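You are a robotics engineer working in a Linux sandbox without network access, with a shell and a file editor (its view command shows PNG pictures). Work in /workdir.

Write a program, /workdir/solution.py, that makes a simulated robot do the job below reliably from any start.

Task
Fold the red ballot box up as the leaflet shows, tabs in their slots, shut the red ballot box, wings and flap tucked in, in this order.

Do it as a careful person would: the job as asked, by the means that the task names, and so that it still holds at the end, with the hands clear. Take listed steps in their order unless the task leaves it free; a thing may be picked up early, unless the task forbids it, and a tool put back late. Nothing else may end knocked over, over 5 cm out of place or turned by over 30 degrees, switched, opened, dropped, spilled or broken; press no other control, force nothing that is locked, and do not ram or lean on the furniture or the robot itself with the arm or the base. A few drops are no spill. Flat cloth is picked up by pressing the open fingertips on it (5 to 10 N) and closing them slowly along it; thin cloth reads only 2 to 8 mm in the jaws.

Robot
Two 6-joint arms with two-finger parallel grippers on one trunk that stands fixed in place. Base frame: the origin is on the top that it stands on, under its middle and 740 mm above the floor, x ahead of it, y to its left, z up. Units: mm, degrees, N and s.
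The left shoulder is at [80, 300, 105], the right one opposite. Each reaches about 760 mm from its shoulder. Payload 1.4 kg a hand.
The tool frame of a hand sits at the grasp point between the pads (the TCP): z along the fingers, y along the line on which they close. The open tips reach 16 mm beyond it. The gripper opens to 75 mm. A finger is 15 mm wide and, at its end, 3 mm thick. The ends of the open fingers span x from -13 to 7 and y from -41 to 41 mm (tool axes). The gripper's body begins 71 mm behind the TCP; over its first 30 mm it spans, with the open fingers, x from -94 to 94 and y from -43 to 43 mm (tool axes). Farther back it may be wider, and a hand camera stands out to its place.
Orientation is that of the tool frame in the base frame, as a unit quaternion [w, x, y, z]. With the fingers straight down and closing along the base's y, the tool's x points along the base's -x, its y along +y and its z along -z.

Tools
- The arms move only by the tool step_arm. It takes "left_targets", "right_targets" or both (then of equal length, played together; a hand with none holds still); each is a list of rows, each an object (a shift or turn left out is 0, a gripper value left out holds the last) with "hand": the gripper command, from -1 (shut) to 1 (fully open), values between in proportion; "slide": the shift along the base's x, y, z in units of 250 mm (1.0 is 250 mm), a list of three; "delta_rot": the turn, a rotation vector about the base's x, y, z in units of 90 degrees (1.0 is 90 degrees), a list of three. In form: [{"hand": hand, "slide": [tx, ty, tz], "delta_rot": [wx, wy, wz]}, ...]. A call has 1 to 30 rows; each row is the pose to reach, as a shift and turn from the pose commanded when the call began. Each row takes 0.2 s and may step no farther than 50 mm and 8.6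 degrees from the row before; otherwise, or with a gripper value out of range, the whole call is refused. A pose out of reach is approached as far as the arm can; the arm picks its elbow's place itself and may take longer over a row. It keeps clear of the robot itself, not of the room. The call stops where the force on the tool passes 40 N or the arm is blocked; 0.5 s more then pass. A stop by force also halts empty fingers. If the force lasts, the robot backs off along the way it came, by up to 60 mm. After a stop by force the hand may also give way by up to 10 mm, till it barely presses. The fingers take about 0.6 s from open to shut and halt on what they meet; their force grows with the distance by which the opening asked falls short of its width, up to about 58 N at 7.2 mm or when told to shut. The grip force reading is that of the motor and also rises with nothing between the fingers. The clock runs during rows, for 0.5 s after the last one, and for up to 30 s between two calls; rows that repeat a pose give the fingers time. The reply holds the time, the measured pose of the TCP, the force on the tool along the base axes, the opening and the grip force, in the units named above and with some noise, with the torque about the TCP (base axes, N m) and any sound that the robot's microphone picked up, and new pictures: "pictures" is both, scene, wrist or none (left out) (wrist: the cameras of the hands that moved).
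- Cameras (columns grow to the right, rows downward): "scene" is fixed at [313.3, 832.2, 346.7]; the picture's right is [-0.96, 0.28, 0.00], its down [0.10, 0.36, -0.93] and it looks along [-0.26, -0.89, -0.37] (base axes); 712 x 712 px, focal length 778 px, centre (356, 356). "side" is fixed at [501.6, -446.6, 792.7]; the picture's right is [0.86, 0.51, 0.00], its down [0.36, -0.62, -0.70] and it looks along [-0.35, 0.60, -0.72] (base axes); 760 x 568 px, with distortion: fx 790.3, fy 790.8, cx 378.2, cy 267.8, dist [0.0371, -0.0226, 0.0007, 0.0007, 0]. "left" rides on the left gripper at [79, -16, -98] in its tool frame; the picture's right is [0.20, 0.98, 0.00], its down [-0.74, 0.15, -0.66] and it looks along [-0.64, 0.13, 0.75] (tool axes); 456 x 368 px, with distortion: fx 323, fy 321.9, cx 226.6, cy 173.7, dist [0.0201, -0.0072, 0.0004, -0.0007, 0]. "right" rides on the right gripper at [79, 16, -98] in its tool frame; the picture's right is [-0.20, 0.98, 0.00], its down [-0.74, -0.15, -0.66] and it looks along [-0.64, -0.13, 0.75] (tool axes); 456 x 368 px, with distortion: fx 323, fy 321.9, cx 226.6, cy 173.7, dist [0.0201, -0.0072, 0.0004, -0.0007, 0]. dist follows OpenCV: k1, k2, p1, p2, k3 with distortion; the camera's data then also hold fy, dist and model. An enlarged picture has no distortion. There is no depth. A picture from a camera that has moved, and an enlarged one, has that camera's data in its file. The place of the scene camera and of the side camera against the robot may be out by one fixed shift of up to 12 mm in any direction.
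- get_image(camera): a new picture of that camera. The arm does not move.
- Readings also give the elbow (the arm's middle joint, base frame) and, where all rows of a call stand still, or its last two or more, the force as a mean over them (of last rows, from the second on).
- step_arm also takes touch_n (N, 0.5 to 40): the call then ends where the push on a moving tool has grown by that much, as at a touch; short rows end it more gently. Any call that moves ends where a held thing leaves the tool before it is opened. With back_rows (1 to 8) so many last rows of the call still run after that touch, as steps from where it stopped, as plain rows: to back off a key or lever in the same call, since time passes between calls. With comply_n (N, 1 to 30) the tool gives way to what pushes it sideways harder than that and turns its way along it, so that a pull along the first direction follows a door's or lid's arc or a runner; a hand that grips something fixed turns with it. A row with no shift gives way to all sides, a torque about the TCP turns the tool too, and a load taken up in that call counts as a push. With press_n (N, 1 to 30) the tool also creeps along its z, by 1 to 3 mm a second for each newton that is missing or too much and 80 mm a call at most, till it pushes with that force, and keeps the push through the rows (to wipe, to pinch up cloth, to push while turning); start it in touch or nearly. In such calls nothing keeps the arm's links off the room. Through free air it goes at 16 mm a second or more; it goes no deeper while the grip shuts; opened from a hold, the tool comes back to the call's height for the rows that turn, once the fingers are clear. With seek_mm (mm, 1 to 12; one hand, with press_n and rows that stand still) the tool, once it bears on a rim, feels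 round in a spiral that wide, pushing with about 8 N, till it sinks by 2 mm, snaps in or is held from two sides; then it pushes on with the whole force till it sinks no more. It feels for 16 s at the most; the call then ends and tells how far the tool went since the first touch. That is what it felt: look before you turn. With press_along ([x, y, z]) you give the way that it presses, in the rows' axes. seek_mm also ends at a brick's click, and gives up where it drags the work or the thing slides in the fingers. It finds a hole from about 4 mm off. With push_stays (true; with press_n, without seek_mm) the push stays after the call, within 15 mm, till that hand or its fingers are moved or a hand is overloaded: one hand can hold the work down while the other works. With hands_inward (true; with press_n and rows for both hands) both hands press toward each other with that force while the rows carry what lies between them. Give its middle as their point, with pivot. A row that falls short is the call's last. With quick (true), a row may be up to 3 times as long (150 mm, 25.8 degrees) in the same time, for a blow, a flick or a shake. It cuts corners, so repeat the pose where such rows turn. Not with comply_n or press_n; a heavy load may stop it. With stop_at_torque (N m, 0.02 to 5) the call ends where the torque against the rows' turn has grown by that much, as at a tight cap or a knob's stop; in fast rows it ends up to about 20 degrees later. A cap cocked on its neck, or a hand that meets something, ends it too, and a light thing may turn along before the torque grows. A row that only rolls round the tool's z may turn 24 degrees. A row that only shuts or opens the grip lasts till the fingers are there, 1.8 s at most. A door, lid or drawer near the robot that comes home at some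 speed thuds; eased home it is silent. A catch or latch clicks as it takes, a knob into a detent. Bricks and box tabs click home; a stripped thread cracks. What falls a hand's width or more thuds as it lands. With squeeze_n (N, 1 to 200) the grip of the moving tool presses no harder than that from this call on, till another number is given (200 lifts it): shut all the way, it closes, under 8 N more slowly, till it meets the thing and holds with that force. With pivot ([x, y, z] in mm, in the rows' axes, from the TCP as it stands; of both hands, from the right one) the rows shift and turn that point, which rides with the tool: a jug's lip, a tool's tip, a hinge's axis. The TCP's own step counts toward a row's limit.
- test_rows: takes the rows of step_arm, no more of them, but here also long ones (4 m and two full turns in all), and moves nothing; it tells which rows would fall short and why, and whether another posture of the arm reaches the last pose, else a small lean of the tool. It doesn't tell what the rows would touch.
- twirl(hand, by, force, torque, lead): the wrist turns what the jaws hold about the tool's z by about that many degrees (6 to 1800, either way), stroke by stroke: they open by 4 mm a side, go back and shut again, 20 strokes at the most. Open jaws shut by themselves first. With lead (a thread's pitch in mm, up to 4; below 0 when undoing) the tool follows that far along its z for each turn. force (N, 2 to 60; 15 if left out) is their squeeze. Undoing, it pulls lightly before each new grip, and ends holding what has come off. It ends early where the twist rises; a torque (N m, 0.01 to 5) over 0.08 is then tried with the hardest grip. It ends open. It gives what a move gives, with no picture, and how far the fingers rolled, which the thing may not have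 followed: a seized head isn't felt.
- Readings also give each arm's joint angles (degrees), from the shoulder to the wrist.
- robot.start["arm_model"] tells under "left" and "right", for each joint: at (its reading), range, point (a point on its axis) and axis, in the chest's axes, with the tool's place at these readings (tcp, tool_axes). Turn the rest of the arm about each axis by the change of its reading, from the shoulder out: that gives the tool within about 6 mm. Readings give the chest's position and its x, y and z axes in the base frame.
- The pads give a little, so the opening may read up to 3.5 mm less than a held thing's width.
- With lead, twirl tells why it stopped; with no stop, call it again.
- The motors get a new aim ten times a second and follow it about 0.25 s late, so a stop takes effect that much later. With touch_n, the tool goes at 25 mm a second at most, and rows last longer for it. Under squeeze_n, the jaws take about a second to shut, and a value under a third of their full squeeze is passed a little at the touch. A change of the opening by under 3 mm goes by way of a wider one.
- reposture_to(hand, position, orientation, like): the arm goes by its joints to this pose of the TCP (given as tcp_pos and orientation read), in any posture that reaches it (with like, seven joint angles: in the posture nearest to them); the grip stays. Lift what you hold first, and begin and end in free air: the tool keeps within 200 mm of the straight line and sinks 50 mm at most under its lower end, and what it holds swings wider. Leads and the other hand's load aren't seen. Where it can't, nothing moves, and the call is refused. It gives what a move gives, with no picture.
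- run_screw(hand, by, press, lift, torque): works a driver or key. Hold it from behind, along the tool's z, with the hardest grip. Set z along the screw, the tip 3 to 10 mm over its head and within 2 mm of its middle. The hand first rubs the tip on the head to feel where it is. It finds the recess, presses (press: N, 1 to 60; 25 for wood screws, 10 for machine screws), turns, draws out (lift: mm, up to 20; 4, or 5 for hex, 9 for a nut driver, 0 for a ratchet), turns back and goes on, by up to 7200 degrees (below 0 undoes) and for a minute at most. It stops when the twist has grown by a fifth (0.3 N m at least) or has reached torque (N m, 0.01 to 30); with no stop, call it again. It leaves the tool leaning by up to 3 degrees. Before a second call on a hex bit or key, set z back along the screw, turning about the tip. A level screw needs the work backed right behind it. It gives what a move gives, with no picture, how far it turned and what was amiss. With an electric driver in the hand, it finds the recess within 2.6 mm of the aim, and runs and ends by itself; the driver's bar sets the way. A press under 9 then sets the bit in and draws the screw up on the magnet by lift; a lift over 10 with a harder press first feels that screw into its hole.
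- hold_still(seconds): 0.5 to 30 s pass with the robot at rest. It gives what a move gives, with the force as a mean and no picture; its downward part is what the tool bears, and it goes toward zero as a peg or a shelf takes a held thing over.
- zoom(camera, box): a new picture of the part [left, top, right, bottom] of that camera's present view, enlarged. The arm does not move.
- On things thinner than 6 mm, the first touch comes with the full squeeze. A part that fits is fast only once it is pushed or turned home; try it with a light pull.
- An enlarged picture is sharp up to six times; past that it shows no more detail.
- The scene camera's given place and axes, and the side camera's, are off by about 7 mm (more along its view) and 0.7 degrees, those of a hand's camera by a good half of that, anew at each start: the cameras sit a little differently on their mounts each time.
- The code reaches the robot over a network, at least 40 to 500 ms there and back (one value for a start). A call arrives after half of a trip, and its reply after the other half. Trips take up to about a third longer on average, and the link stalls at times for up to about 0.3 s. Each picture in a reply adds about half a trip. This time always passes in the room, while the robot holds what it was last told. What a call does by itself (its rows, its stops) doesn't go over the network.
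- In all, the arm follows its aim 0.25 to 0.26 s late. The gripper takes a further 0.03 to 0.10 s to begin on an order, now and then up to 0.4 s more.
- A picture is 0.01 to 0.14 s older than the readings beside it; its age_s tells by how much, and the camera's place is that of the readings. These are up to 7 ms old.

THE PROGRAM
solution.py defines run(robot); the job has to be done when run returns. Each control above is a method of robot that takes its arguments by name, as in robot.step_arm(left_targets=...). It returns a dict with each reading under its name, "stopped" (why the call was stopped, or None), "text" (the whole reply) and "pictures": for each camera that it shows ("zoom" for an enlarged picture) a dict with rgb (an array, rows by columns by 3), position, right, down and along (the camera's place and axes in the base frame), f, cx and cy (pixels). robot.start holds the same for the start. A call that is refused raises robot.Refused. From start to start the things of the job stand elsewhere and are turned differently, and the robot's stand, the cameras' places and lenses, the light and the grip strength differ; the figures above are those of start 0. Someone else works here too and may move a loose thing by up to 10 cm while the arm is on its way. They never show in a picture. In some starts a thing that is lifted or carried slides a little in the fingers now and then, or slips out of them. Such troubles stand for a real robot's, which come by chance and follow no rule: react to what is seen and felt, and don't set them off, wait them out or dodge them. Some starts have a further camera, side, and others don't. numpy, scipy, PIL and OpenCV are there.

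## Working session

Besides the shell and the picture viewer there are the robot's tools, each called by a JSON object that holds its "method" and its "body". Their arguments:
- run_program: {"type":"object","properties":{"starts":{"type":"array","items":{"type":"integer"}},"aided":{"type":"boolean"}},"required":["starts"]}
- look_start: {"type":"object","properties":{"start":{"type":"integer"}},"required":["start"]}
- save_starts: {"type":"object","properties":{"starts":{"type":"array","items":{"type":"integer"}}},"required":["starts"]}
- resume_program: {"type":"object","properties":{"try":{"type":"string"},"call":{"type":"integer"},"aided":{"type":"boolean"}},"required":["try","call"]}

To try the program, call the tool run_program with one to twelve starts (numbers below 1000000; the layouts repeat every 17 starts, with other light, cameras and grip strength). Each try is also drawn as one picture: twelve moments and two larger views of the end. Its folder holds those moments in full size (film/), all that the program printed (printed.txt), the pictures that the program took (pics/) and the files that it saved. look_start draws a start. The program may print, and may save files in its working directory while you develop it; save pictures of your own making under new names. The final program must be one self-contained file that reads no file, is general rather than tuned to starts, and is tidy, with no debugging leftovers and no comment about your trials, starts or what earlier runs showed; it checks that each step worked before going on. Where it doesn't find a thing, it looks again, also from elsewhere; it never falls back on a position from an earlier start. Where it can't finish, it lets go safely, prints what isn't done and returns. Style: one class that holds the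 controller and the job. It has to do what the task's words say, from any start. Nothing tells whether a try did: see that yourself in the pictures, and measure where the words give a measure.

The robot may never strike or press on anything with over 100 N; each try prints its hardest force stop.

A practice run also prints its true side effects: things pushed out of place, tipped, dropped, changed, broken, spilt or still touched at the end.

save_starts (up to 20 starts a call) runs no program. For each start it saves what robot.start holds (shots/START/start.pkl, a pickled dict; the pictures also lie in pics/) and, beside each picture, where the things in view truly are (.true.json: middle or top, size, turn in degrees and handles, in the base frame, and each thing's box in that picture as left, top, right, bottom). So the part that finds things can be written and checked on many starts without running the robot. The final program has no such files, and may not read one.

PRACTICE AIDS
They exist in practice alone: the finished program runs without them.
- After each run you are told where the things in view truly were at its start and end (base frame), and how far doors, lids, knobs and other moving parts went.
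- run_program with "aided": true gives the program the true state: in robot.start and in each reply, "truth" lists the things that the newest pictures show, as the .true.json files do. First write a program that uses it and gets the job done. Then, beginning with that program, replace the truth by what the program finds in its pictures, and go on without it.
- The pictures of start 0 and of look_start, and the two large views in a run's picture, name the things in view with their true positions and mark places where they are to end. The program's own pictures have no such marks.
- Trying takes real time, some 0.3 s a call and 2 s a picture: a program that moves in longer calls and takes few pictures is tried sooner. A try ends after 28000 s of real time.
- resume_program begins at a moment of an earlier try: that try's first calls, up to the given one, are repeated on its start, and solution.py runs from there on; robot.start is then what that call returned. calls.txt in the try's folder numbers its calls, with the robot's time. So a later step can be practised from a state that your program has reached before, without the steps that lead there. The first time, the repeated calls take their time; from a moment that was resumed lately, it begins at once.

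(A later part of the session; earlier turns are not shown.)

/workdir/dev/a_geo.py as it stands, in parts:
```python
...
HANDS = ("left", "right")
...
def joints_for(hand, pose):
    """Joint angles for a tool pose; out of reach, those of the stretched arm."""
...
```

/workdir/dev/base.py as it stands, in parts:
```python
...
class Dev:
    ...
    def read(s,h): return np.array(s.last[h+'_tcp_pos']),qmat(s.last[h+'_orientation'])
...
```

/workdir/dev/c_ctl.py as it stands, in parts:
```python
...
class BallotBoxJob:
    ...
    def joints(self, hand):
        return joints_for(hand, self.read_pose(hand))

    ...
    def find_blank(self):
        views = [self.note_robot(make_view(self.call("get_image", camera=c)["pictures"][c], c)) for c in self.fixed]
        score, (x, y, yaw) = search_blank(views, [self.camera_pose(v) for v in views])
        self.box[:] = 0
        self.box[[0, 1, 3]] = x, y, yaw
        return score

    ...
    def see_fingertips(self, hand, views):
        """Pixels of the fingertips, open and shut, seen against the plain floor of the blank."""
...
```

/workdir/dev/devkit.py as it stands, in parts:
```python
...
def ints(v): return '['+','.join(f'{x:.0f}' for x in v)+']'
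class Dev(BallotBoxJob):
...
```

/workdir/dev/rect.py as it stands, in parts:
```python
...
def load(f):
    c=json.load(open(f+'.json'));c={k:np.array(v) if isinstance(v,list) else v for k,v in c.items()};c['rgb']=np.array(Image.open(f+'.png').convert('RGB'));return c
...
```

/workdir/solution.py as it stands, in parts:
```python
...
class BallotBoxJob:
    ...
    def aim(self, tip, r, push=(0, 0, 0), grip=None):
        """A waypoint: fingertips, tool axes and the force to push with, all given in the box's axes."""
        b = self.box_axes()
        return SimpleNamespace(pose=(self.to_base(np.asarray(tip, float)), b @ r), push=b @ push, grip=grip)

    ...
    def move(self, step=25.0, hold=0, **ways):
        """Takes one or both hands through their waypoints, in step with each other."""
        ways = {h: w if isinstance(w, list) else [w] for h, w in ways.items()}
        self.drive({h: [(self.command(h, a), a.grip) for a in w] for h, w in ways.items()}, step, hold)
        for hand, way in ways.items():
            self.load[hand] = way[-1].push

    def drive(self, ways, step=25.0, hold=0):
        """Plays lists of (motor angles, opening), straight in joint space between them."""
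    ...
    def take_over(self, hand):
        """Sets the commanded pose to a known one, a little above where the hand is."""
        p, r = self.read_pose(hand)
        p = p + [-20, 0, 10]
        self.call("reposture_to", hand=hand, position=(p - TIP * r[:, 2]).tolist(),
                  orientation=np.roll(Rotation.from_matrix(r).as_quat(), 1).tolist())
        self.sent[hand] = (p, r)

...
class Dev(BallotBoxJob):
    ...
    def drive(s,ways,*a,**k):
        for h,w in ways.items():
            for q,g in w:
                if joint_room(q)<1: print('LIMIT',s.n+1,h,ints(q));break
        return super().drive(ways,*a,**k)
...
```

```bash
cd /workdir && cat dev/c_ctl.py dev/devkit.py dev/exp.py
```

```text
class Unfinished(Exception):
    """A step of the job could not be done."""


class BallotBoxJob:
    """Controller and job: calibrates on the blank, then folds the box step by step."""

    ARM_SPREAD = np.array([9, 9, 4, 0.6, 1.2, 0.3, 1.2, 1.2, 1.2, 2.5, 2, 4, 4, 4, 4, 0.6, 0.6, 0.6])
    CAMERA_SPREAD = np.array([8, 8, 8, 0.7, 0.7, 0.7])

    def __init__(self, robot):
        self.robot = robot
        self.reading = robot.start
        self.box = np.zeros(len(STATE))
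        self.error = {h: np.zeros(18) for h in HANDS}    # stand, joint offsets, camera mount
        self.mount, self.eye, self.fixed = {}, {}, {}
        self.sent = {h: self.read_pose(h) for h in HANDS}
        self.grip = {h: 75.0 for h in HANDS}
        self.load = {h: np.zeros(3) for h in HANDS}
        for name, picture in robot.start["pictures"].items():
            view = make_view(picture, name)
            if name in HANDS:
                p, r = chain(name, np.delete(robot.start["arm_model"][name]["at"], 2))[0]
                self.mount[name], self.eye[name] = ((view.given[0] - p) @ r, r.T @ view.given[1]), view
            else:
                self.fixed[name], self.error[name] = view, np.zeros(6)

    # ------------------------------------------------------------ readings

    def call(self, control, **arguments):
        reply = getattr(self.robot, control)(**arguments)
        if "left_tcp_pos" in reply:
            self.reading = reply
        return reply

    def read_pose(self, hand):
        r = Rotation.from_quat(np.roll(self.reading[hand + "_orientation"], -1)).as_matrix()
        return self.reading[hand + "_tcp_pos"] + TIP * r[:, 2], r

    def joints(self, hand):
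        return joints_for(hand, self.read_pose(hand))

    def pose(self, hand):
        """Where the tool truly is, bent by what it pushes with."""
        q = self.joints(hand)
        return true_pose(hand, q, self.error[hand], sag(hand, q) - FLEX * torques(hand, q, self.load[hand]))

    def opening(self, hand):
        return self.reading[hand + "_gripper_width"]

    def force(self, hand):
        """The force on the tool along the box's axes."""
        return np.array(self.reading.get(hand + "_mean force", self.reading[hand + "_contact_force"])) @ self.box_axes()

    def box_axes(self):
        return turn(z=self.box[3])

    def to_base(self, point):
        return self.box_axes() @ point + [self.box[0], self.box[1], 0]

    def to_box(self, point):
        return (point - np.array([self.box[0], self.box[1], 0])) @ self.box_axes()

    def tip(self, hand):
        return self.to_box(self.pose(hand)[0])

    def angle(self, name):
        return self.box[STATE[name]]

    # ------------------------------------------------------------ motion

    def aim(self, tip, r, push=(0, 0, 0), grip=None):
        """A waypoint: fingertips, tool axes and the force to push with, all given in the box's axes."""
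        b = self.box_axes()
        return SimpleNamespace(pose=(self.to_base(np.asarray(tip, float)), b @ r), push=b @ push, grip=grip)

    def command(self, hand, aim):
        """The motor angles to ask for, so that the soft arm gets to an aim."""
        q = motor_angles(hand, aim.pose, self.error[hand])
        return q + (GIVE + FLEX) * torques(hand, q, aim.push)

    def move(self, step=25.0, hold=0, **ways):
        """Takes one or both hands through their waypoints, in step with each other."""
        ways = {h: w if isinstance(w, list) else [w] for h, w in ways.items()}
        self.drive({h: [(self.command(h, a), a.grip) for a in w] for h, w in ways.items()}, step, hold)
        for hand, way in ways.items():
            self.load[hand] = way[-1].push

    def drive(self, ways, step=25.0, hold=0):
        """Plays lists of (motor angles, opening), straight in joint space between them."""
        rows, now = {h: [] for h in ways}, {h: joints_for(h, self.sent[h]) for h in ways}
        for k in range(max(map(len, ways.values()))):
            goals = {h: (np.clip(w[min(k, len(w) - 1)][0], LOW + 1, HIGH - 1), w[min(k, len(w) - 1)][1])
                     for h, w in ways.items()}
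            count = 1
            for hand, (q, _) in goals.items():
                poses = [chain(hand, now[hand] + (q - now[hand]) * t)[0] for t in np.linspace(0, 1, 5)]
                for (p0, r0), (p1, r1) in zip(poses, poses[1:]):
                    count = max(count, int(4 * max(np.linalg.norm(p1 - p0) / step,
                                                   np.linalg.norm(turn_of(r1 @ r0.T)) / 7.5) + 0.999))
            for hand, (q, grip) in goals.items():
                self.grip[hand] = self.grip[hand] if grip is None else grip
                rows[hand] += [(chain(hand, now[hand] + (q - now[hand]) * (i + 1) / count)[0], self.grip[hand])
                               for i in range(count)]
                now[hand] = q
        rows = {h: r + r[-1:] * hold for h, r in rows.items()}
        for first in range(0, max(map(len, rows.values())), 30):
            targets = {}
            for hand, all_rows in rows.items():
                p0, r0 = self.sent[hand]
                targets[hand + "_targets"] = [
                    {"slide": ((p - TIP * r[:, 2] - p0 + TIP * r0[:, 2]) / 250).tolist(),
                     "delta_rot": (turn_of(r @ r0.T) / 90).tolist(), "hand": float(np.clip(grip / 37.5 - 1, -1, 1))}
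                    for (p, r), grip in all_rows[first:first + 30]]
                self.sent[hand] = all_rows[first:first + 30][-1][0]
            stopped = self.call("step_arm", **targets)["stopped"]
            if stopped:
                for hand in rows:
                    self.sent[hand] = self.read_pose(hand)
                raise Unfinished("the arm was stopped: " + stopped)

    def take_over(self, hand):
        """Sets the commanded pose to a known one, a little above where the hand is."""
        p, r = self.read_pose(hand)
        p = p + [-20, 0, 10]
        self.call("reposture_to", hand=hand, position=(p - TIP * r[:, 2]).tolist(),
                  orientation=np.roll(Rotation.from_matrix(r).as_quat(), 1).tolist())
        self.sent[hand] = (p, r)

    # ------------------------------------------------------------ looking

    def camera_pose(self, view, error=None):
        error = self.error[view.camera] if error is None else error
        if view.camera not in HANDS:
            return view.given[0] + error[:3], view.given[1] @ turn(*error[3:])
        p, r = true_pose(view.camera, view.joints[view.camera], error, view.bent)
        place, look = self.mount[view.camera]
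        return p + r @ (place + error[12:15]), r @ look @ turn(*error[15:])

    def note_robot(self, view):
        """Stores with a view how the robot stood."""
        view.joints = {h: self.joints(h) for h in HANDS}
        view.openings = {h: self.opening(h) for h in HANDS}
        if view.camera in HANDS:
            hand, (place, look) = view.camera, self.mount[view.camera]
            r = view.given[1] @ look.T
            q = view.joints[hand] = joints_for(hand, (view.given[0] - r @ place, r))
            view.bent = sag(hand, q) - FLEX * torques(hand, q, self.load[hand])
        self.mask_robot(view, self.error)
        return view

    def mask_robot(self, view, errors):
        view.rods, view.hands = list(MAST), []
        for hand, q in view.joints.items():
            own, margin = hand == view.camera, 7 if errors[hand].any() else 18
            view.hands.append((true_pose(hand, q, errors[hand], view.bent if own else None), view.openings[hand],
                               5 if own else margin))
            view.rods += [(a, b, size + margin - 3) for a, b, size in arm_rods(hand, q, errors[hand])[:9 if own else 12]]

    def picture(self, camera):
        """A new view; a fixed camera is zoomed in on the box."""
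        if camera in HANDS:
            return self.note_robot(make_view(self.call("get_image", camera=camera)["pictures"][camera], camera))
        whole, (r, p) = self.fixed[camera], panel_frames(self.box)
        panel = RIM[:, 0].astype(int)
        pixels = project(whole, self.camera_pose(whole), np.einsum("nij,nj->ni", r[panel, :, :2], RIM[:, 1:3]) + p[panel])
        middle = (pixels.min(0) + pixels.max(0)) / 2
        half = whole.size * np.clip((np.ptp(pixels, axis=0) / whole.size).max() * 0.65, 0.1, 0.5)
        middle = np.clip(middle, half, whole.size - half)
        box = [int(v) for v in (*(middle - half), *(middle + half))]
        return self.note_robot(make_view(self.call("zoom", camera=camera, box=box)["pictures"]["zoom"], camera))

    def spread(self, shift=0.0, yaw=0.0, tilt=0.0, **creases):
        spread = np.zeros(len(STATE))
        spread[:6] = shift, shift, tilt, yaw, tilt, tilt
        for name, value in creases.items():
            spread[STATE[name]] = value
        return spread

    def fit_box(self, views, spread, reaches=(14, 9, 5, 3, 3), start=None):
        """Fits the box's state to views; each hand camera may be off by a little."""
        poses, n = [self.camera_pose(v) for v in views], len(STATE)
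        slack = [[0.25] * 2 if v.camera in HANDS else [0, 0] for v in views]

        def model(x):
            frames = panel_frames(x[:n])
            return [((p, r @ turn(*x[n + 2 * k:n + 2 * k + 2])), frames) for k, (p, r) in enumerate(poses)]

        none = np.zeros(2 * len(views))
        fit = fit_edges(views, model, np.r_[self.box if start is None else start, none], np.r_[self.box, none],
                        np.r_[spread, np.ravel(slack)], reaches)
        fit.x = fit.x[:n]
        return fit

    # ------------------------------------------------------------ calibration

    def find_blank(self):
        views = [self.note_robot(make_view(self.call("get_image", camera=c)["pictures"][c], c)) for c in self.fixed]
        score, (x, y, yaw) = search_blank(views, [self.camera_pose(v) for v in views])
        self.box[:] = 0
        self.box[[0, 1, 3]] = x, y, yaw
        return score

    def survey_aims(self, hand):
        """Varied postures from which the hand's camera sees much of the blank."""
        s, frames, random = SIGN[hand], panel_frames(self.box), np.random.default_rng(0)
        view = self.eye[hand]
        place, look = self.mount[hand]
        options = []
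        for _ in range(1500):
            tip = self.to_base([random.uniform(-130, 130), random.uniform(-120, 100), random.uniform(50, 150)])
            r = (turn(z=np.degrees(np.arctan2(tip[1] - 300 * s, tip[0] - 60))) @ turn(y=random.uniform(-45, 15))
                 @ turn(x=random.uniform(-45, 45)) @ turn(z=random.uniform(-100, 100)) @ DOWN)
            q = joints_for(hand, (tip, r))
            if joint_room(q) < 8 or s * tip[1] < -70 or not self.is_roomy(hand, q):
                continue
            view.rods, view.hands = MAST, [((tip, r), 0, 5)]
            pixels = silhouette(view, (tip + r @ place, r @ look), frames, RIM[::3])[2]
            if len(pixels) > 30:
                options.append((np.sqrt(len(pixels)) * np.linalg.det(np.cov(pixels.T)) ** 0.25, q))
            if len(options) >= 90:
                break
        options = [q for _, q in sorted(options, key=lambda o: -o[0])[:45]]
        chosen = options[:1]
        while len(chosen) < min(8, len(options)):
            chosen.append(max(options, key=lambda q: min(np.linalg.norm((q - c) * [2, 2, 2, 1.5, 1.5, 0.6])
                                                         for c in chosen)))
        return chosen[:1] + sorted(chosen[1:], key=lambda q: q[5])

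    def is_roomy(self, hand, q):
        """Whether the uncalibrated hand stays over the blank, well above it and away from the mast."""
        p, r = chain(hand, q)[0]
        points = np.vstack([PALM, [[95, 0, -125]]]) @ r.T + p
        return (points[:, 2].min() > 60 and np.hypot(*points[:, :2].T).min() > 95
                and self.to_box(points)[:, 1].max() < 230 and self.to_box(points)[:, 1].min() > -260)

    def calibrate(self):
        """Finds the errors of arms and cameras, and the blank's place, from pictures of the flat blank."""
        views = [self.picture(c) for c in self.fixed]
        self.adjust(views, [], (14, 9, 5, 3))
        apexes = []
        for hand in HANDS:
            home = joints_for(hand, self.sent[hand])
            for k, q in enumerate(self.survey_aims(hand)):
                self.drive({hand: [(q, 0)]}, 45, hold=2)
                views.append(self.picture(hand))
                self.add_view(views, k == 0)
            apexes += self.see_fingertips(hand, views)
            self.drive({hand: [(home, 0)]}, 45)
        return self.adjust(views, apexes, (5, 3, 3))

    def add_view(self, views, first):
        """Brings the newest hand view into the calibration of its arm."""
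        view, frames = views[-1], panel_frames(self.box)
        hand, pose = view.camera, self.camera_pose(view)
        du, dv = np.degrees(picture_shift(view, pose, frames, 54 if first else 36) / view.focal)

        def moved(x):
            return pose[0] + x[:3], pose[1] @ turn(*x[3:])

        def follow(x):
            p, r = moved(x)
            tool = r @ (self.mount[hand][1] @ turn(*self.error[hand][15:])).T
            k = HANDS.index(hand)
            view.hands[k] = ((p - tool @ (self.mount[hand][0] + self.error[hand][12:15]), tool), *view.hands[k][1:])

        fit = fit_edges([view], lambda x: [(moved(x), frames)], [0, 0, 0, dv, -du, 0], np.zeros(6),
                        np.array([10, 10, 10, 4, 4, 4.0]), (16, 12, 8, 5, 3, 3), before=follow)
        if fit.share[0] < 0.6:
            views.pop()
            return
        view.match = match_edges(view, moved(fit.x), frames, 2)
        own = [v for v in views if v.camera == hand]

        def errors(x):
            return np.concatenate([edge_errors(v, self.camera_pose(v, x), frames, v.match) / 3 for v in own]
                                  + [x / self.ARM_SPREAD])

        x = self.error[hand].copy()
        for _ in range(3):
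            base = errors(x)
            x -= np.linalg.lstsq(np.column_stack([(errors(x + d) - base) / 0.02 for d in 0.02 * np.eye(18)]), base,
                                 rcond=None)[0]
        self.error[hand] = x

    def see_fingertips(self, hand, views):
        """Pixels of the fingertips, open and shut, seen against the plain floor of the blank."""
        end = np.sign(self.to_box(SHOULDER[hand])[0])
        options = [axes((0, 0.45 * y, -1), (0, y, 0)) for y in (1, -1)]
        options = [self.aim((10 * end, 0, 40), r) for r in options]
        aim = max(options, key=lambda a: joint_room(self.command(hand, a)))
        found = []
        for grip, sides in ((75, (1, -1)), (0, (0,))):
            aim.grip = grip
            self.move(45, hold=5, **{hand: aim})
            view = self.picture(hand)
            views.append(view)
            p, r = self.pose(hand)
            for side in sides:
                point = np.array([5.7, side * (self.opening(hand) / 2 + 1.1), -0.5])
                guess, behind = project(view, self.camera_pose(view), p + np.array([point, point - [0, 0, 8]]) @ r.T)
                apex = finger_apex(view, guess, unit(guess - behind))
                if apex is not None:
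                    found.append((view, point, apex))
        self.move(45, **{hand: self.aim((10 * end, 0, 90), self.box_axes().T @ aim.pose[1])})
        return found

    def adjust(self, views, apexes, reaches):
        """One fit of the blank's place and all errors to all views."""
        names = sorted({v.camera for v in views})
        spreads = [self.ARM_SPREAD if c in HANDS else self.CAMERA_SPREAD for c in names]
        cuts = np.cumsum([3] + [len(s) for s in spreads])

        def errors_of(x):
            return {**self.error, **dict(zip(names, np.split(x, cuts)[1:]))}

        def model(x):
            state, errors = np.zeros(len(STATE)), errors_of(x)
            state[[0, 1, 3]] = x[:3]
            frames = panel_frames(state)
            return [(self.camera_pose(v, errors[v.camera]), frames) for v in views]

        def apex_errors(x):
            out = [np.zeros(0)]
            for view, point, pixel in apexes:
                error, (place, look) = errors_of(x)[view.camera], self.mount[view.camera]
                out.append((project(view, (place + error[12:15], look @ turn(*error[15:])), point) - pixel) / 0.5)
            return np.concatenate(out)

        def mask(x):
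            for view in views:
                self.mask_robot(view, errors_of(x))

        x = np.concatenate([self.box[[0, 1, 3]]] + [self.error[c] for c in names])
        fit = fit_edges(views, model, x, np.r_[x[:3], np.zeros(len(x) - 3)], np.concatenate([[50, 50, 20]] + spreads),
                        reaches, apex_errors, mask)
        self.box[[0, 1, 3]], self.error = fit.x[:3], errors_of(fit.x)
        fit.apex = apex_errors(fit.x)
        return fit


import pickle, base64, zlib, time, traceback
from PIL import Image
np.set_printoptions(precision=1, suppress=True, linewidth=200)
TN={'front wall':'front','back wall':'back','lid':'lid','tuck flap':'flap'}
for w,e in (('right','+'),('left','-')):
    TN.update({w+' front ear':'front ear'+e,w+' back ear':'back ear'+e,w+' outer wall':'outer'+e,w+' wall top':'top'+e,w+' inner wall':'inner'+e,w+' lid wing':'wing'+e})
def short(n): return {'front':'F','back':'B','lid':'L','flap':'P'}.get(n) or (''.join(w[0] for w in n.split())+n[-1])
def ints(v): return '['+','.join(f'{x:.0f}' for x in v)+']'
class Dev(BallotBoxJob):
    def __init__(s,robot):
        s.n=0;s.truth={};s.t0=time.time();s.fresh=set()
        if STATE_BLOB:
            s.__dict__.update(pickle.loads(zlib.decompress(base64.b64decode(STATE_BLOB))));s.robot=robot;s.t0=time.time()
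        else: super().__init__(robot)
        s.note(robot.start)
    def note(s,r):
        if r.get('truth'): s.fresh=set()
        for x in r.get('truth') or []:
            if x['name'].startswith('red ballot box'): s.truth[TN.get(x['name'][15:],x['name'][15:])]=x;s.fresh.add(TN.get(x['name'][15:],''))
    def call(s,control,**a):
        s.n+=1;r=super().call(control,**a);s.note(r)
        extra=[l for l in r['text'].split('\n') if not l.startswith(('left','right','t:','chest','taken')) and 'times;' not in l]
        if extra: print('TEXT',s.n,extra)
        return r
    def drive(s,ways,*a,**k):
        for h,w in ways.items():
            for q,g in w:
                if joint_room(q)<1: print('LIMIT',s.n+1,h,ints(q));break
        return super().drive(ways,*a,**k)
    def true_state(s):
        t=s.truth;x=s.box.copy()
        for n in NAMES[1:]:
            if n in t: x[STATE[n]]=t[n]['now']
        x[:2]=t['']['centre'][:2];x[3]=t['']['yaw']
        if 'outer+' in s.fresh and 'outer-' in s.fresh:
            u=np.array(t['outer+']['pivot'])-t['outer-']['pivot'];x[3]=np.degrees(np.arctan2(u[1],u[0]))
        return x
    def gauge(s):
        "offset between my frame and the truth"
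        t=s.true_state();s.dyaw=s.box[3]-t[3];s.dpos=s.box[:3]-turn(z=s.dyaw)@t[:3]
    def cheat(s):
        t=s.true_state();t[:3]=turn(z=s.dyaw)@t[:3]+s.dpos;t[3]+=s.dyaw;s.box=t
    def show(s,tag,hands=HANDS):
        t=s.true_state() if s.truth else s.box
        a=' '.join(f"{short(n)}={t[STATE[n]]:.0f}"+('' if n in s.fresh else '?') for n in NAMES[1:] if abs(t[STATE[n]])>1.5)
        b=s.truth.get('',{})
        print(f"{tag}#{s.n}",' '.join(f"{h[0].upper()}{ints(s.tip(h))}f{ints(s.force(h))}g{s.opening(h):.0f}" for h in hands),ints(b.get('centre',s.box[:2])),f"{t[3]:.0f}/{b.get('tilt',0)}",a)
    def keep(s,name,view,state=None,overlay=True):
        im=view.rgb.copy()
        if overlay:
            for u in silhouette(view,s.camera_pose(view),panel_frames(s.box if state is None else state))[2]: cv2.circle(im,tuple(np.round(u).astype(int).tolist()),1,(0,255,255),-1)
        Image.fromarray(im).save(f'v{s.n:03d}_{name}_{view.camera}.jpg',quality=88)
    def snap(s,name,*cams,overlay=False):
        for c in cams or s.fixed: s.keep(name,s.picture(c),overlay=overlay)
    def check(s,name):
        d={k:v for k,v in s.__dict__.items() if k!='robot'};d['reading']={k:v for k,v in s.reading.items() if k!='pictures'}
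        for k in('eye','fixed'): d[k]={c:SimpleNamespace(**{a:b for a,b in v.__dict__.items() if a not in('rgb','excess','red')}) for c,v in d[k].items()}
        pickle.dump(d,open(f'ck_{name}.pkl','wb'));print('CHECK',name,'call',s.n,'t',s.reading['t'],'real',round(time.time()-s.t0))
    def setup(s):
        print('found',s.find_blank(),s.box[:4])
        for h in HANDS: s.take_over(h)
        fit=s.calibrate();print('share',np.round(fit.share,2).tolist(),'apex',fit.apex);print(s.box[:4],{k:v for k,v in s.error.items()})
        if s.truth: s.gauge();print('gauge',s.dpos,s.dyaw)
        s.check('cal')
def run(robot):
    s=Dev(robot);s.setup()
    s.snap('cal',overlay=True)
    for h in HANDS:
        e=SIGN[h]
        for r in (axes((0,0,-1),(e,0,0)),axes((-.5*e,.3,-1),(e,0,0))):
            s.move(**{h:[s.aim((40*e,0,70),r),s.aim((40*e,0,15),r)]});out=[]
            for z in (9,5,1,-3,-7):
                s.move(hold=2,**{h:s.aim((40*e,0,z),r)});p,R=s.pose(h);low=min((p+R@[x,y,0])[2] for x in(-6,6.5) for y in(-2,2));out.append(f'{low:.1f}/{s.force(h)[2]:.1f}')
            print(h,out);s.move(**{h:s.aim((40*e,0,70),r)})
        s.move(**{h:s.aim((200*e,-120,110),axes((0,0,-1),(e,1,0)))})
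```

{"method": "run_program", "body": {"starts": [11,3], "aided": true}}

```text
start 11: the program crashed; ended at 71 s after 45 calls; force stops 1, the hardest at 62 N; side effects: none; picture: runs/010_start11/film.png
truly, at the start (base frame, mm): red ballot box middle [186.0, 17.0, 2.0], turned 80.0 degrees; red ballot box right inner wall middle [223.0, 212.0, 2.0], turned to 0.0 degrees (shut 90.0, open 0.0); red ballot box right front ear middle [293.0, 119.0, 2.0], turned to -0.0 degrees (shut 90.0, open 0.0); red ballot box right wall top middle [216.0, 179.0, 2.0], turned to 0.0 degrees (shut 90.0, open 0.0); red ballot box left front ear middle [250.0, -117.0, 2.0], turned to -0.0 degrees (shut 90.0, open 0.0); red ballot box right outer wall middle [210.0, 144.0, 2.0], turned to -0.0 degrees (shut 90.0, open 0.0); red ballot box left inner wall middle [150.0, -179.0, 2.0], turned to 0.0 degrees (shut 90.0, open 0.0); red ballot box left wall top middle [157.0, -146.0, 2.0], turned to 0.0 degrees (shut 90.0, open 0.0); red ballot box left outer wall middle [163.0, -111.0, 2.0], turned to -0.0 degrees (shut 90.0, open 0.0); red ballot box right back ear middle [123.0, 150.0, 2.0], turned to -0.0 degrees (shut 90.0, open 0.0); red ballot box front wall middle [273.0, 1.0, 2.0], turned to 0.0 degrees (shut 90.0, open 0.0); red ballot box left back ear middle [80.0, -86.0, 2.0], turned to 0.0 degrees (shut 90.0, open 0.0); red ballot box right lid wing middle [34.0, 157.0, 2.0], turned to 0.0 degrees (shut 90.0, open 0.0); red ballot box back wall middle [100.0, 32.0, 2.0], turned to -0.0 degrees (shut 90.0, open 0.0)
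truly, at the end (base frame, mm): red ballot box middle [186.0, 17.0, 2.0], turned 80.0 degrees; red ballot box right outer wall middle [210.0, 144.0, 2.0], turned to 0.0 degrees (shut 90.0, open 0.0); red ballot box right back ear middle [123.0, 150.0, 2.0], turned to 0.0 degrees (shut 90.0, open 0.0); red ballot box right wall top middle [216.0, 179.0, 2.0], turned to -0.0 degrees (shut 90.0, open 0.0); red ballot box back wall middle [100.0, 33.0, 2.0], turned to 0.0 degrees (shut 90.0, open 0.0); red ballot box right inner wall middle [223.0, 212.0, 2.0], turned to -0.0 degrees (shut 90.0, open 0.0); red ballot box right front ear middle [293.0, 119.0, 2.0], turned to 0.0 degrees (shut 90.0, open 0.0); red ballot box left front ear middle [250.0, -117.0, 2.0], turned to -0.0 degrees (shut 90.0, open 0.0); red ballot box front wall middle [273.0, 1.0, 2.0], turned to 0.0 degrees (shut 90.0, open 0.0); red ballot box right lid wing middle [34.0, 157.0, 2.0], turned to 0.0 degrees (shut 90.0, open 0.0); red ballot box lid middle [14.0, 48.0, 2.0], turned to -0.0 degrees (shut 90.0, open 0.0); red ballot box left outer wall middle [163.0, -111.0, 2.0], turned to 0.0 degrees (shut 90.0, open 0.0); red ballot box left wall top middle [157.0, -146.0, 2.0], turned to -0.0 degrees (shut 90.0, open 0.0); red ballot box left inner wall middle [150.0, -179.0, 2.0], turned to -0.0 degrees (shut 90.0, open 0.0); red ballot box left back ear middle [80.0, -86.0, 2.0], turned to 0.0 degrees (shut 90.0, open 0.0); red ballot box left lid wing middle [-5.0, -60.0, 2.0], turned to -0.0 degrees (shut 90.0, open 0.0)
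truly, parts that move: red ballot box right inner wall turns from 90 (shut) to 0 (open) degrees: 0 at the start, 0 to 0 on the way, -0 at the end; red ballot box right front ear turns from 90 (shut) to 0 (open) degrees: -0 at the start, -0 to -0 on the way, 0 at the end; red ballot box right wall top turns from 90 (shut) to 0 (open) degrees: 0 at the start, 0 to 0 on the way, -0 at the end; red ballot box left front ear turns from 90 (shut) to 0 (open) degrees: -0 at the start, -0 to -0 on the way, -0 at the end; red ballot box right outer wall turns from 90 (shut) to 0 (open) degrees: -0 at the start, -0 to -0 on the way, 0 at the end; red ballot box left inner wall turns from 90 (shut) to 0 (open) degrees: 0 at the start, 0 to 0 on the way, -0 at the end; red ballot box left wall top turns from 90 (shut) to 0 (open) degrees: 0 at the start, 0 to 0 on the way, -0 at the end; red ballot box left outer wall turns from 90 (shut) to 0 (open) degrees: -0 at the start, -0 to -0 on the way, 0 at the end
found 1.0295947790145874 [192.  32.   0.  81.]
TEXT 45 ['the left forearm leant on something, up to 51 N', 'hardest press of base, trunk or arm so far: 51 N', 'stops so far: 1, the hardest at 62 N', 'stopped in row 3 (left hand): the force on the tool passed its limit at 62 N (the readings are from after the stop) (forearm on the other arm); the commanded pose is now the measured one']
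Traceback (most recent call last):
  File "solution.py", line 859, in run
    s=Dev(robot);s.setup()
                 ~~~~~~~^^
  File "solution.py", line 855, in setup
    fit=s.calibrate();print('share',np.round(fit.share,2).tolist(),'apex',fit.apex);print(s.box[:4],{k:v for k,v in s.error.items()})
  File "solution.py", line 700, in calibrate
    apexes += self.see_fingertips(hand, views)
              ~~~~~~~~~~~~~~~~~~~^^^^^^^^^^^^^
  File "solution.py", line 747, in see_fingertips
    self.move(45, hold=5, **{hand: aim})
    ~~~~~~~~~^^^^^^^^^^^^^^^^^^^^^^^^^^^
  File "solution.py", line 537, in move
    self.drive({h: [(self.command(h, a), a.grip) for a in w] for h, w in ways.items()}, step, hold)
    ~~~~~~~~~~^^^^^^^^^^^^^^^^^^^^^^^^^^^^^^^^^^^^^^^^^^^^^^^^^^^^^^^^^^^^^^^^^^^^^^^^^^^^^^^^^^^^^
  File "solution.py", line 822, in drive
    return super().drive(ways,*a,**k)
           ~~~~~~~~~~~~~^^^^^^^^^^^^^
  File "solution.py", line 572, in drive
    raise Unfinished("the arm was stopped: " + stopped)
<run_path>.Unfinished: the arm was stopped: stopped in row 3 (left hand): the force on the tool passed its limit at 62 N (the readings are from after the stop) (forearm on the other arm); the commanded pose is now the measured one

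start 3: the program ran to its end; ended at 135 s after 84 calls; force stops 0; side effects: none; picture: runs/010_start3/film.png
truly, at the start (base frame, mm): red ballot box middle [138.0, 46.0, 2.0], turned 86.0 degrees; red ballot box right front ear middle [233.0, 159.0, 2.0], turned to -0.0 degrees (shut 90.0, open 0.0); red ballot box right inner wall middle [152.0, 244.0, 2.0], turned to 0.0 degrees (shut 90.0, open 0.0); red ballot box right wall top middle [150.0, 210.0, 2.0], turned to 0.0 degrees (shut 90.0, open 0.0); red ballot box right outer wall middle [147.0, 175.0, 2.0], turned to -0.0 degrees (shut 90.0, open 0.0); red ballot box left front ear middle [216.0, -80.0, 2.0], turned to -0.0 degrees (shut 90.0, open 0.0); red ballot box front wall middle [226.0, 40.0, 2.0], turned to 0.0 degrees (shut 90.0, open 0.0); red ballot box left inner wall middle [124.0, -153.0, 2.0], turned to 0.0 degrees (shut 90.0, open 0.0); red ballot box left wall top middle [127.0, -119.0, 2.0], turned to 0.0 degrees (shut 90.0, open 0.0); red ballot box left outer wall middle [129.0, -84.0, 2.0], turned to -0.0 degrees (shut 90.0, open 0.0); red ballot box right back ear middle [60.0, 171.0, 2.0], turned to -0.0 degrees (shut 90.0, open 0.0); red ballot box left back ear middle [43.0, -68.0, 2.0], turned to 0.0 degrees (shut 90.0, open 0.0); red ballot box back wall middle [50.0, 52.0, 2.0], turned to -0.0 degrees (shut 90.0, open 0.0)
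truly, at the end (base frame, mm): red ballot box middle [127.0, 55.0, 2.0], turned 88.0 degrees; red ballot box right front ear middle [219.0, 171.0, 2.0], turned to 0.1 degrees (shut 90.0, open 0.0); red ballot box front wall middle [215.0, 51.0, 2.0], turned to 0.0 degrees (shut 90.0, open 0.0); red ballot box right outer wall middle [133.0, 185.0, 2.0], turned to 0.0 degrees (shut 90.0, open 0.0); red ballot box right wall top middle [134.0, 220.0, 2.0], turned to -0.0 degrees (shut 90.0, open 0.0); red ballot box right inner wall middle [136.0, 254.0, 2.0], turned to -0.0 degrees (shut 90.0, open 0.0); red ballot box right back ear middle [46.0, 179.0, 2.0], turned to 0.1 degrees (shut 90.0, open 0.0); red ballot box left front ear middle [209.0, -68.0, 2.0], turned to 0.0 degrees (shut 90.0, open 0.0); red ballot box back wall middle [39.0, 59.0, 2.0], turned to -0.0 degrees (shut 90.0, open 0.0); red ballot box left outer wall middle [122.0, -75.0, 2.0], turned to 0.0 degrees (shut 90.0, open 0.0); red ballot box left wall top middle [121.0, -110.0, 2.0], turned to 0.0 degrees (shut 90.0, open 0.0); red ballot box right lid wing middle [-43.0, 173.0, 2.0], turned to 0.1 degrees (shut 90.0, open 0.0); red ballot box left back ear middle [36.0, -61.0, 2.0], turned to 0.0 degrees (shut 90.0, open 0.0); red ballot box lid middle [-48.0, 62.0, 2.0], turned to 0.0 degrees (shut 90.0, open 0.0); red ballot box left inner wall middle [119.0, -144.0, 2.0], turned to 0.0 degrees (shut 90.0, open 0.0); red ballot box left lid wing middle [-52.0, -48.0, 2.0], turned to 0.1 degrees (shut 90.0, open 0.0)
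truly, parts that move: red ballot box right front ear turns from 90 (shut) to 0 (open) degrees: -0 at the start, -0 to 0.1 on the way, 0.1 at the end; red ballot box right inner wall turns from 90 (shut) to 0 (open) degrees: 0 at the start, 0 to 0 on the way, -0 at the end; red ballot box right wall top turns from 90 (shut) to 0 (open) degrees: 0 at the start, 0 to 0 on the way, -0 at the end; red ballot box right outer wall turns from 90 (shut) to 0 (open) degrees: -0 at the start, -0 to 0.1 on the way, 0 at the end; red ballot box left front ear turns from 90 (shut) to 0 (open) degrees: -0 at the start, -0 to -0 on the way, 0 at the end; red ballot box front wall turns from 90 (shut) to 0 (open) degrees: 0 at the start, 0 to 0.1 on the way, 0 at the end; red ballot box left inner wall turns from 90 (shut) to 0 (open) degrees: 0 at the start, 0 to 0 on the way, 0 at the end; red ballot box left wall top turns from 90 (shut) to 0 (open) degrees: 0 at the start, 0 to 0 on the way, 0 at the end
found 0.9627982378005981 [152.  60.   0.  87.]
share [0.82, 0.96, 0.94, 0.96, 0.97, 0.88, 0.86, 0.86, 0.94, 0.47, 0.6, 1.0, 0.89, 1.0, 0.75, 0.97] apex [ 0.4  0.  -0.3 -0.9 -0.3 -0.2  0.1  0.1  0.   0.3]
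[143.9  46.9   0.   86.2] {'left': array([11.3,  3.1, -0.3, -0. , -1.3,  0. , -0.7, -0. ,  0.7,  0.3, -2. ,  3.3, -7. , -2. , -1.2, -0.3, -0.1, -0.1]), 'right': array([-6.9,  0.3, -0.5, -0.1, -0.7, -0. , -0.2, -0.4, -0.2, -3.5, -0. ,  2.5, -1.5, -7.4,  4.4,  0.2,  0.2, -0.1]), 'scene': array([-1.1, -6.7, -0.4, -0.5,  0.6, -0.2]), 'side': array([ -2.3,   4.1, -10.9,   0.1,  -0.7,  -0.3])}
gauge [5.1 0.3 0. ] 0.24039325209776052
CHECK cal call 52 t 85.9 real 74
left ['15.4/0.5', '11.5/0.5', '7.2/0.3', '3.2/0.4', '2.4/1.9']
left ['-1.4/22.1', '-1.7/24.0', '-1.5/25.8', '-1.8/27.5', '-2.0/26.6']
right ['9.3/0.6', '6.5/0.4', '2.1/0.7', '-0.7/5.5', '-0.8/8.2']
right ['-0.6/0.8', '-0.7/3.7', '-1.0/7.0', '-1.1/10.2', '-1.3/13.6']
```

View /workdir/runs/010_start11/film.png

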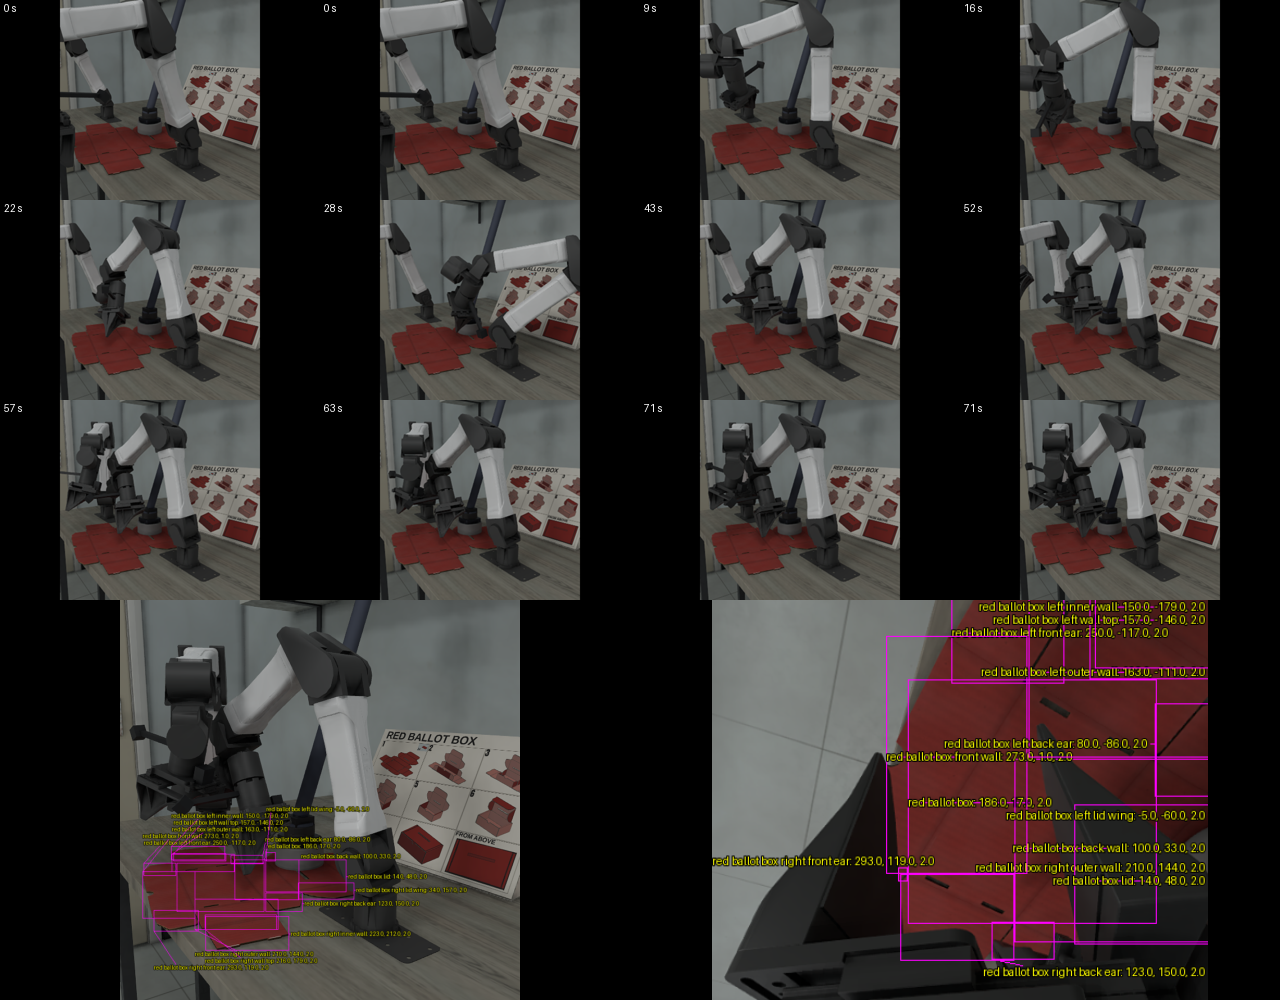

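View /workdir/runs/010_start3/film.png

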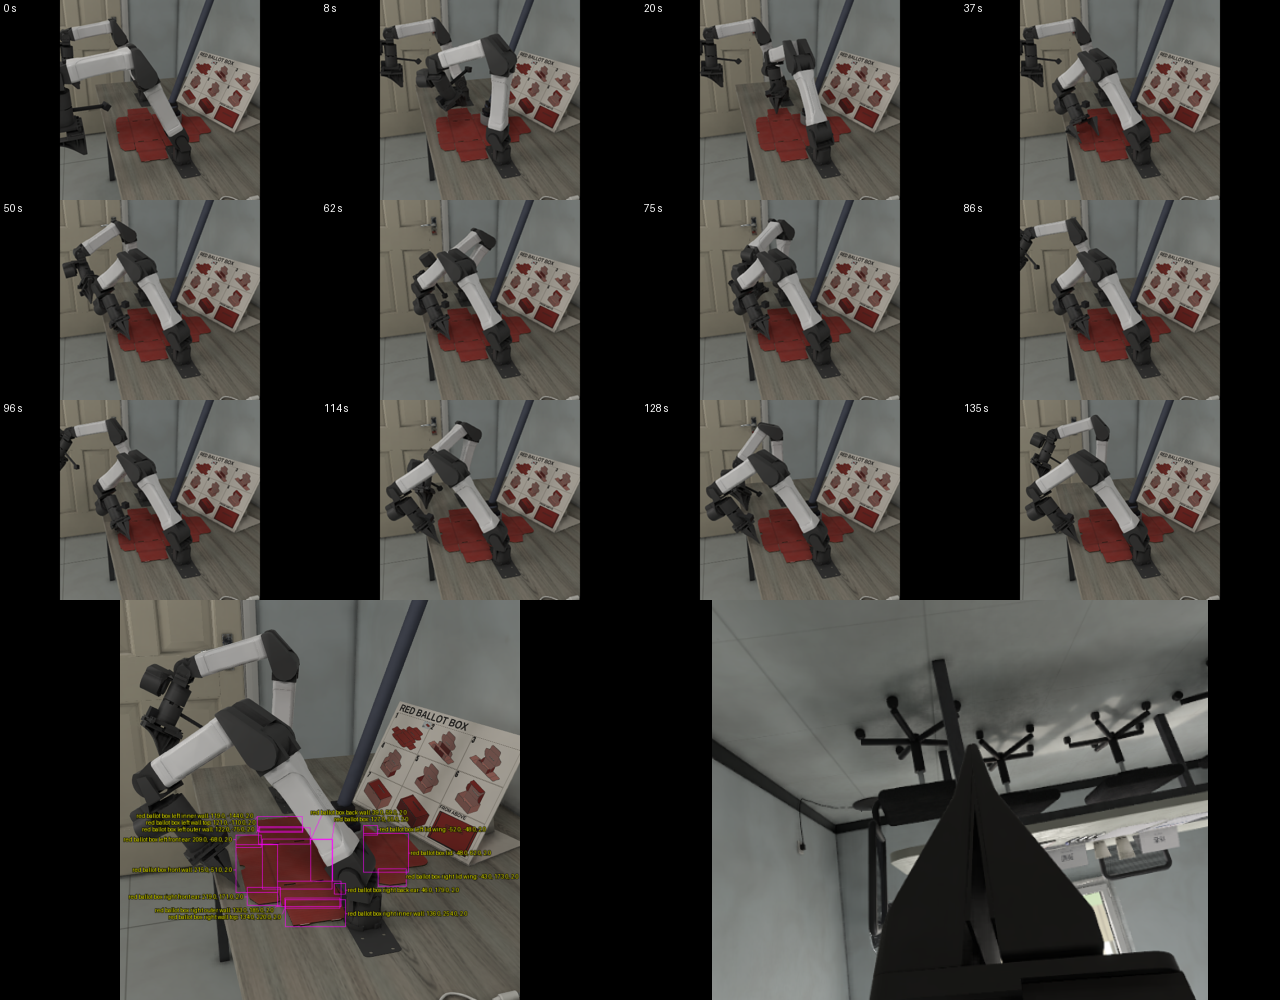

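```bash
cd /workdir && cut -c1-260 runs/010_start11/calls.txt | sed -n 18,46p; ls runs/010_start11 runs/010_start3
```

```text
18 28.6 s get_image
19 30.0 s step_arm
20 30.4 s get_image
21 31.9 s step_arm
22 32.2 s get_image
23 36.9 s step_arm
24 37.3 s get_image
25 40.0 s step_arm
26 40.4 s get_image
27 41.8 s step_arm
28 42.9 s step_arm
29 45.8 s step_arm
30 46.2 s get_image
31 51.7 s step_arm
32 52.1 s get_image
33 55.3 s step_arm
34 55.7 s get_image
35 57.5 s step_arm
36 57.9 s get_image
37 60.9 s step_arm
38 61.3 s get_image
39 63.5 s step_arm
40 63.9 s get_image
41 65.3 s step_arm
42 65.8 s get_image
43 67.4 s step_arm
44 67.7 s get_image
45 71.2 s step_arm
runs/010_start11:
calls.txt
film
film.png
pics
printed.txt
solution.py

runs/010_start3:
calls.txt
ck_cal.pkl
film
film.png
pics
printed.txt
solution.py
v053_cal_scene.jpg
v054_cal_side.jpg
```

```bash
cd /workdir && sed -n 688,704p runs/010_start11/solution.py; cut -c1-260 runs/010_start11/calls.txt | sed -n 1,18p; ls runs/010_start11/pics runs/010_start11/film; cat runs/010_start11/pics/$(ls runs/010_start11/pics | grep json | tail -1)
```

```text
    def calibrate(self):
        """Finds the errors of arms and cameras, and the blank's place, from pictures of the flat blank."""
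        views = [self.picture(c) for c in self.fixed]
        self.adjust(views, [], (14, 9, 5, 3))
        apexes = []
        for hand in HANDS:
            home = joints_for(hand, self.sent[hand])
            for k, q in enumerate(self.survey_aims(hand)):
                self.drive({hand: [(q, 0)]}, 45, hold=2)
                views.append(self.picture(hand))
                self.add_view(views, k == 0)
            apexes += self.see_fingertips(hand, views)
            self.drive({hand: [(home, 0)]}, 45)
        return self.adjust(views, apexes, (5, 3, 3))

    def add_view(self, views, first):
1 0.3 s get_image
2 0.9 s get_image
3 3.1 s reposture_to
4 4.3 s reposture_to
5 4.7 s zoom
6 5.2 s zoom
7 8.9 s step_arm
8 9.3 s get_image
9 15.5 s step_arm
10 15.9 s get_image
11 18.5 s step_arm
12 18.9 s get_image
13 22.2 s step_arm
14 22.6 s get_image
15 26.4 s step_arm
16 26.8 s get_image
17 28.2 s step_arm
18 28.6 s get_image
runs/010_start11/film:
00_0s.png
01_0s.png
02_9s.png
03_16s.png
04_22s.png
05_28s.png
06_43s.png
07_52s.png
08_57s.png
09_63s.png
10_71s.png
11_71s.png

runs/010_start11/pics:
000_left.json
000_left.png
000_right.json
000_right.png
000_scene.json
000_scene.png
000_side.json
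000_side.png
001_scene.json
001_scene.png
002_side.json
002_side.png
005_zoom.json
005_zoom.png
006_zoom.json
006_zoom.png
009_left.json
009_left.png
012_left.json
012_left.png
014_left.json
014_left.png
017_left.json
017_left.png
019_left.json
019_left.png
022_left.json
022_left.png
024_left.json
024_left.png
026_left.json
026_left.png
029_left.json
029_left.png
031_left.json
031_left.png
036_right.json
036_right.png
039_right.json
039_right.png
041_right.json
041_right.png
044_right.json
044_right.png
046_right.json
046_right.png
049_right.json
049_right.png
051_right.json
051_right.png
053_right.json
053_right.png
{"position": [258.6, -121.4, 241.8], "right": [-0.9968, -0.0663, 0.0462], "down": [-0.0369, 0.882, 0.4696], "along": [-0.0718, 0.4664, -0.8817], "f": 323.0, "cx": 226.6, "cy": 173.7, "fy": 321.9, "dist": [0.0201, -0.0072, 0.0004, -0.0007, 0], "model": "radial", "age_s": 0.095}
```

```bash
cd /workdir && cat > /tmp/t.py <<'E'
import pickle,numpy as np
src=open('solution.py').read();g={};exec(src,g)
st=pickle.load(open('shots/11/start.pkl','rb'))
class R:
    start=st
    def reposture_to(s,**a): print(a);return {'text':''}
    def step_arm(s,**a): print({k:(len(v),v[-1]) for k,v in a.items()});return {'text':'','stopped':None}
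j=g['BallotBoxJob'](R())
j.box[:4]=186,17,0,80
j.take_over('left');home=g['joints_for']('left',j.sent['left']);print(home,st['left_joint angles'],st['left_tcp_pos'])
j.move(45,left=j.aim((10,0,90),g['axes']((0,.45,-1),(0,1,0))))
j.drive({'left':[(home,0)]},45)
E
python3 /tmp/t.py
```

```text
{'hand': 'left', 'position': [375.0, 296.4, 127.4], 'orientation': [-0.010999307065481623, -0.000999937005952875, 0.9999370059528749, -0.00199987401190575]}
[ 0.4 20.5 80.  80.8 89.8  0.6] [0.5, 25.2, 0.0, 75.6, 80.5, 89.8, 0.6] [395.0, 296.4, 117.4]
{'left_targets': (8, {'slide': [-0.6990266313087445, -1.114838663871292, -0.08830376422622331], 'delta_rot': [-0.0040837644640837065, 0.22831804508305756, -0.11644715493440351], 'hand': 1.0})}
{'left_targets': (8, {'slide': [0.6990266313087451, 1.1148386638712913, 0.08830376422622306], 'delta_rot': [0.004083764464083579, -0.22831804508305814, 0.11644715493440357], 'hand': -1.0})}
```

View /workdir/runs/010_start11/film/07_52s.png

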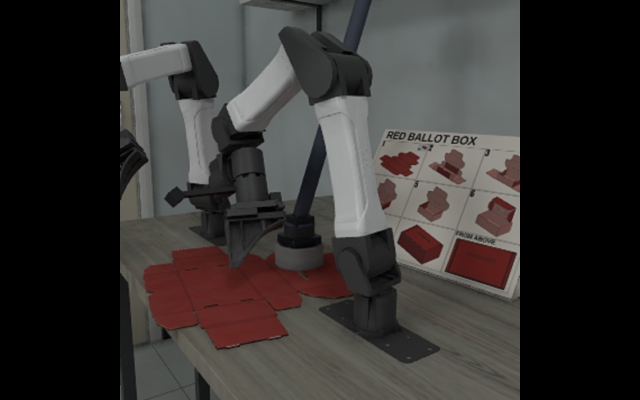

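```bash
cd /workdir && python3 - <<'E'
import re
p='dev/devkit.py';s=open(p).read()
s=s.replace("""extra=[l for l in r['text'].split('\\n') if not l.startswith(('left','right','t:','chest','taken')) and 'times;' not in l]""","""extra=[l for l in r['text'].split('\\n') if l.split(':')[0] not in r and not l.startswith(('chest','taken')) and 'times;' not in l]""")
open(p,'w').write(s)
E
cat > dev/exp.py <<'E'
def run(robot):
    s=Dev(robot)
    print(s.find_blank())
    for h in HANDS: s.take_over(h)
    old=s.drive
    def drive(ways,*a,**k):
        old(ways,*a,**k)
        for h in ways: print(s.n,h,ints(ways[h][-1][0]),ints(s.joints(h)),s.reading['t'])
    s.drive=drive
    s.survey_aims=lambda h:[]
    home=joints_for('left',s.sent['left'])
    s.see_fingertips('left',[])
    s.drive({'left':[(home,0)]},45)
    print(s.reading['text'])
E
./mk
```

```text
(no output)
```

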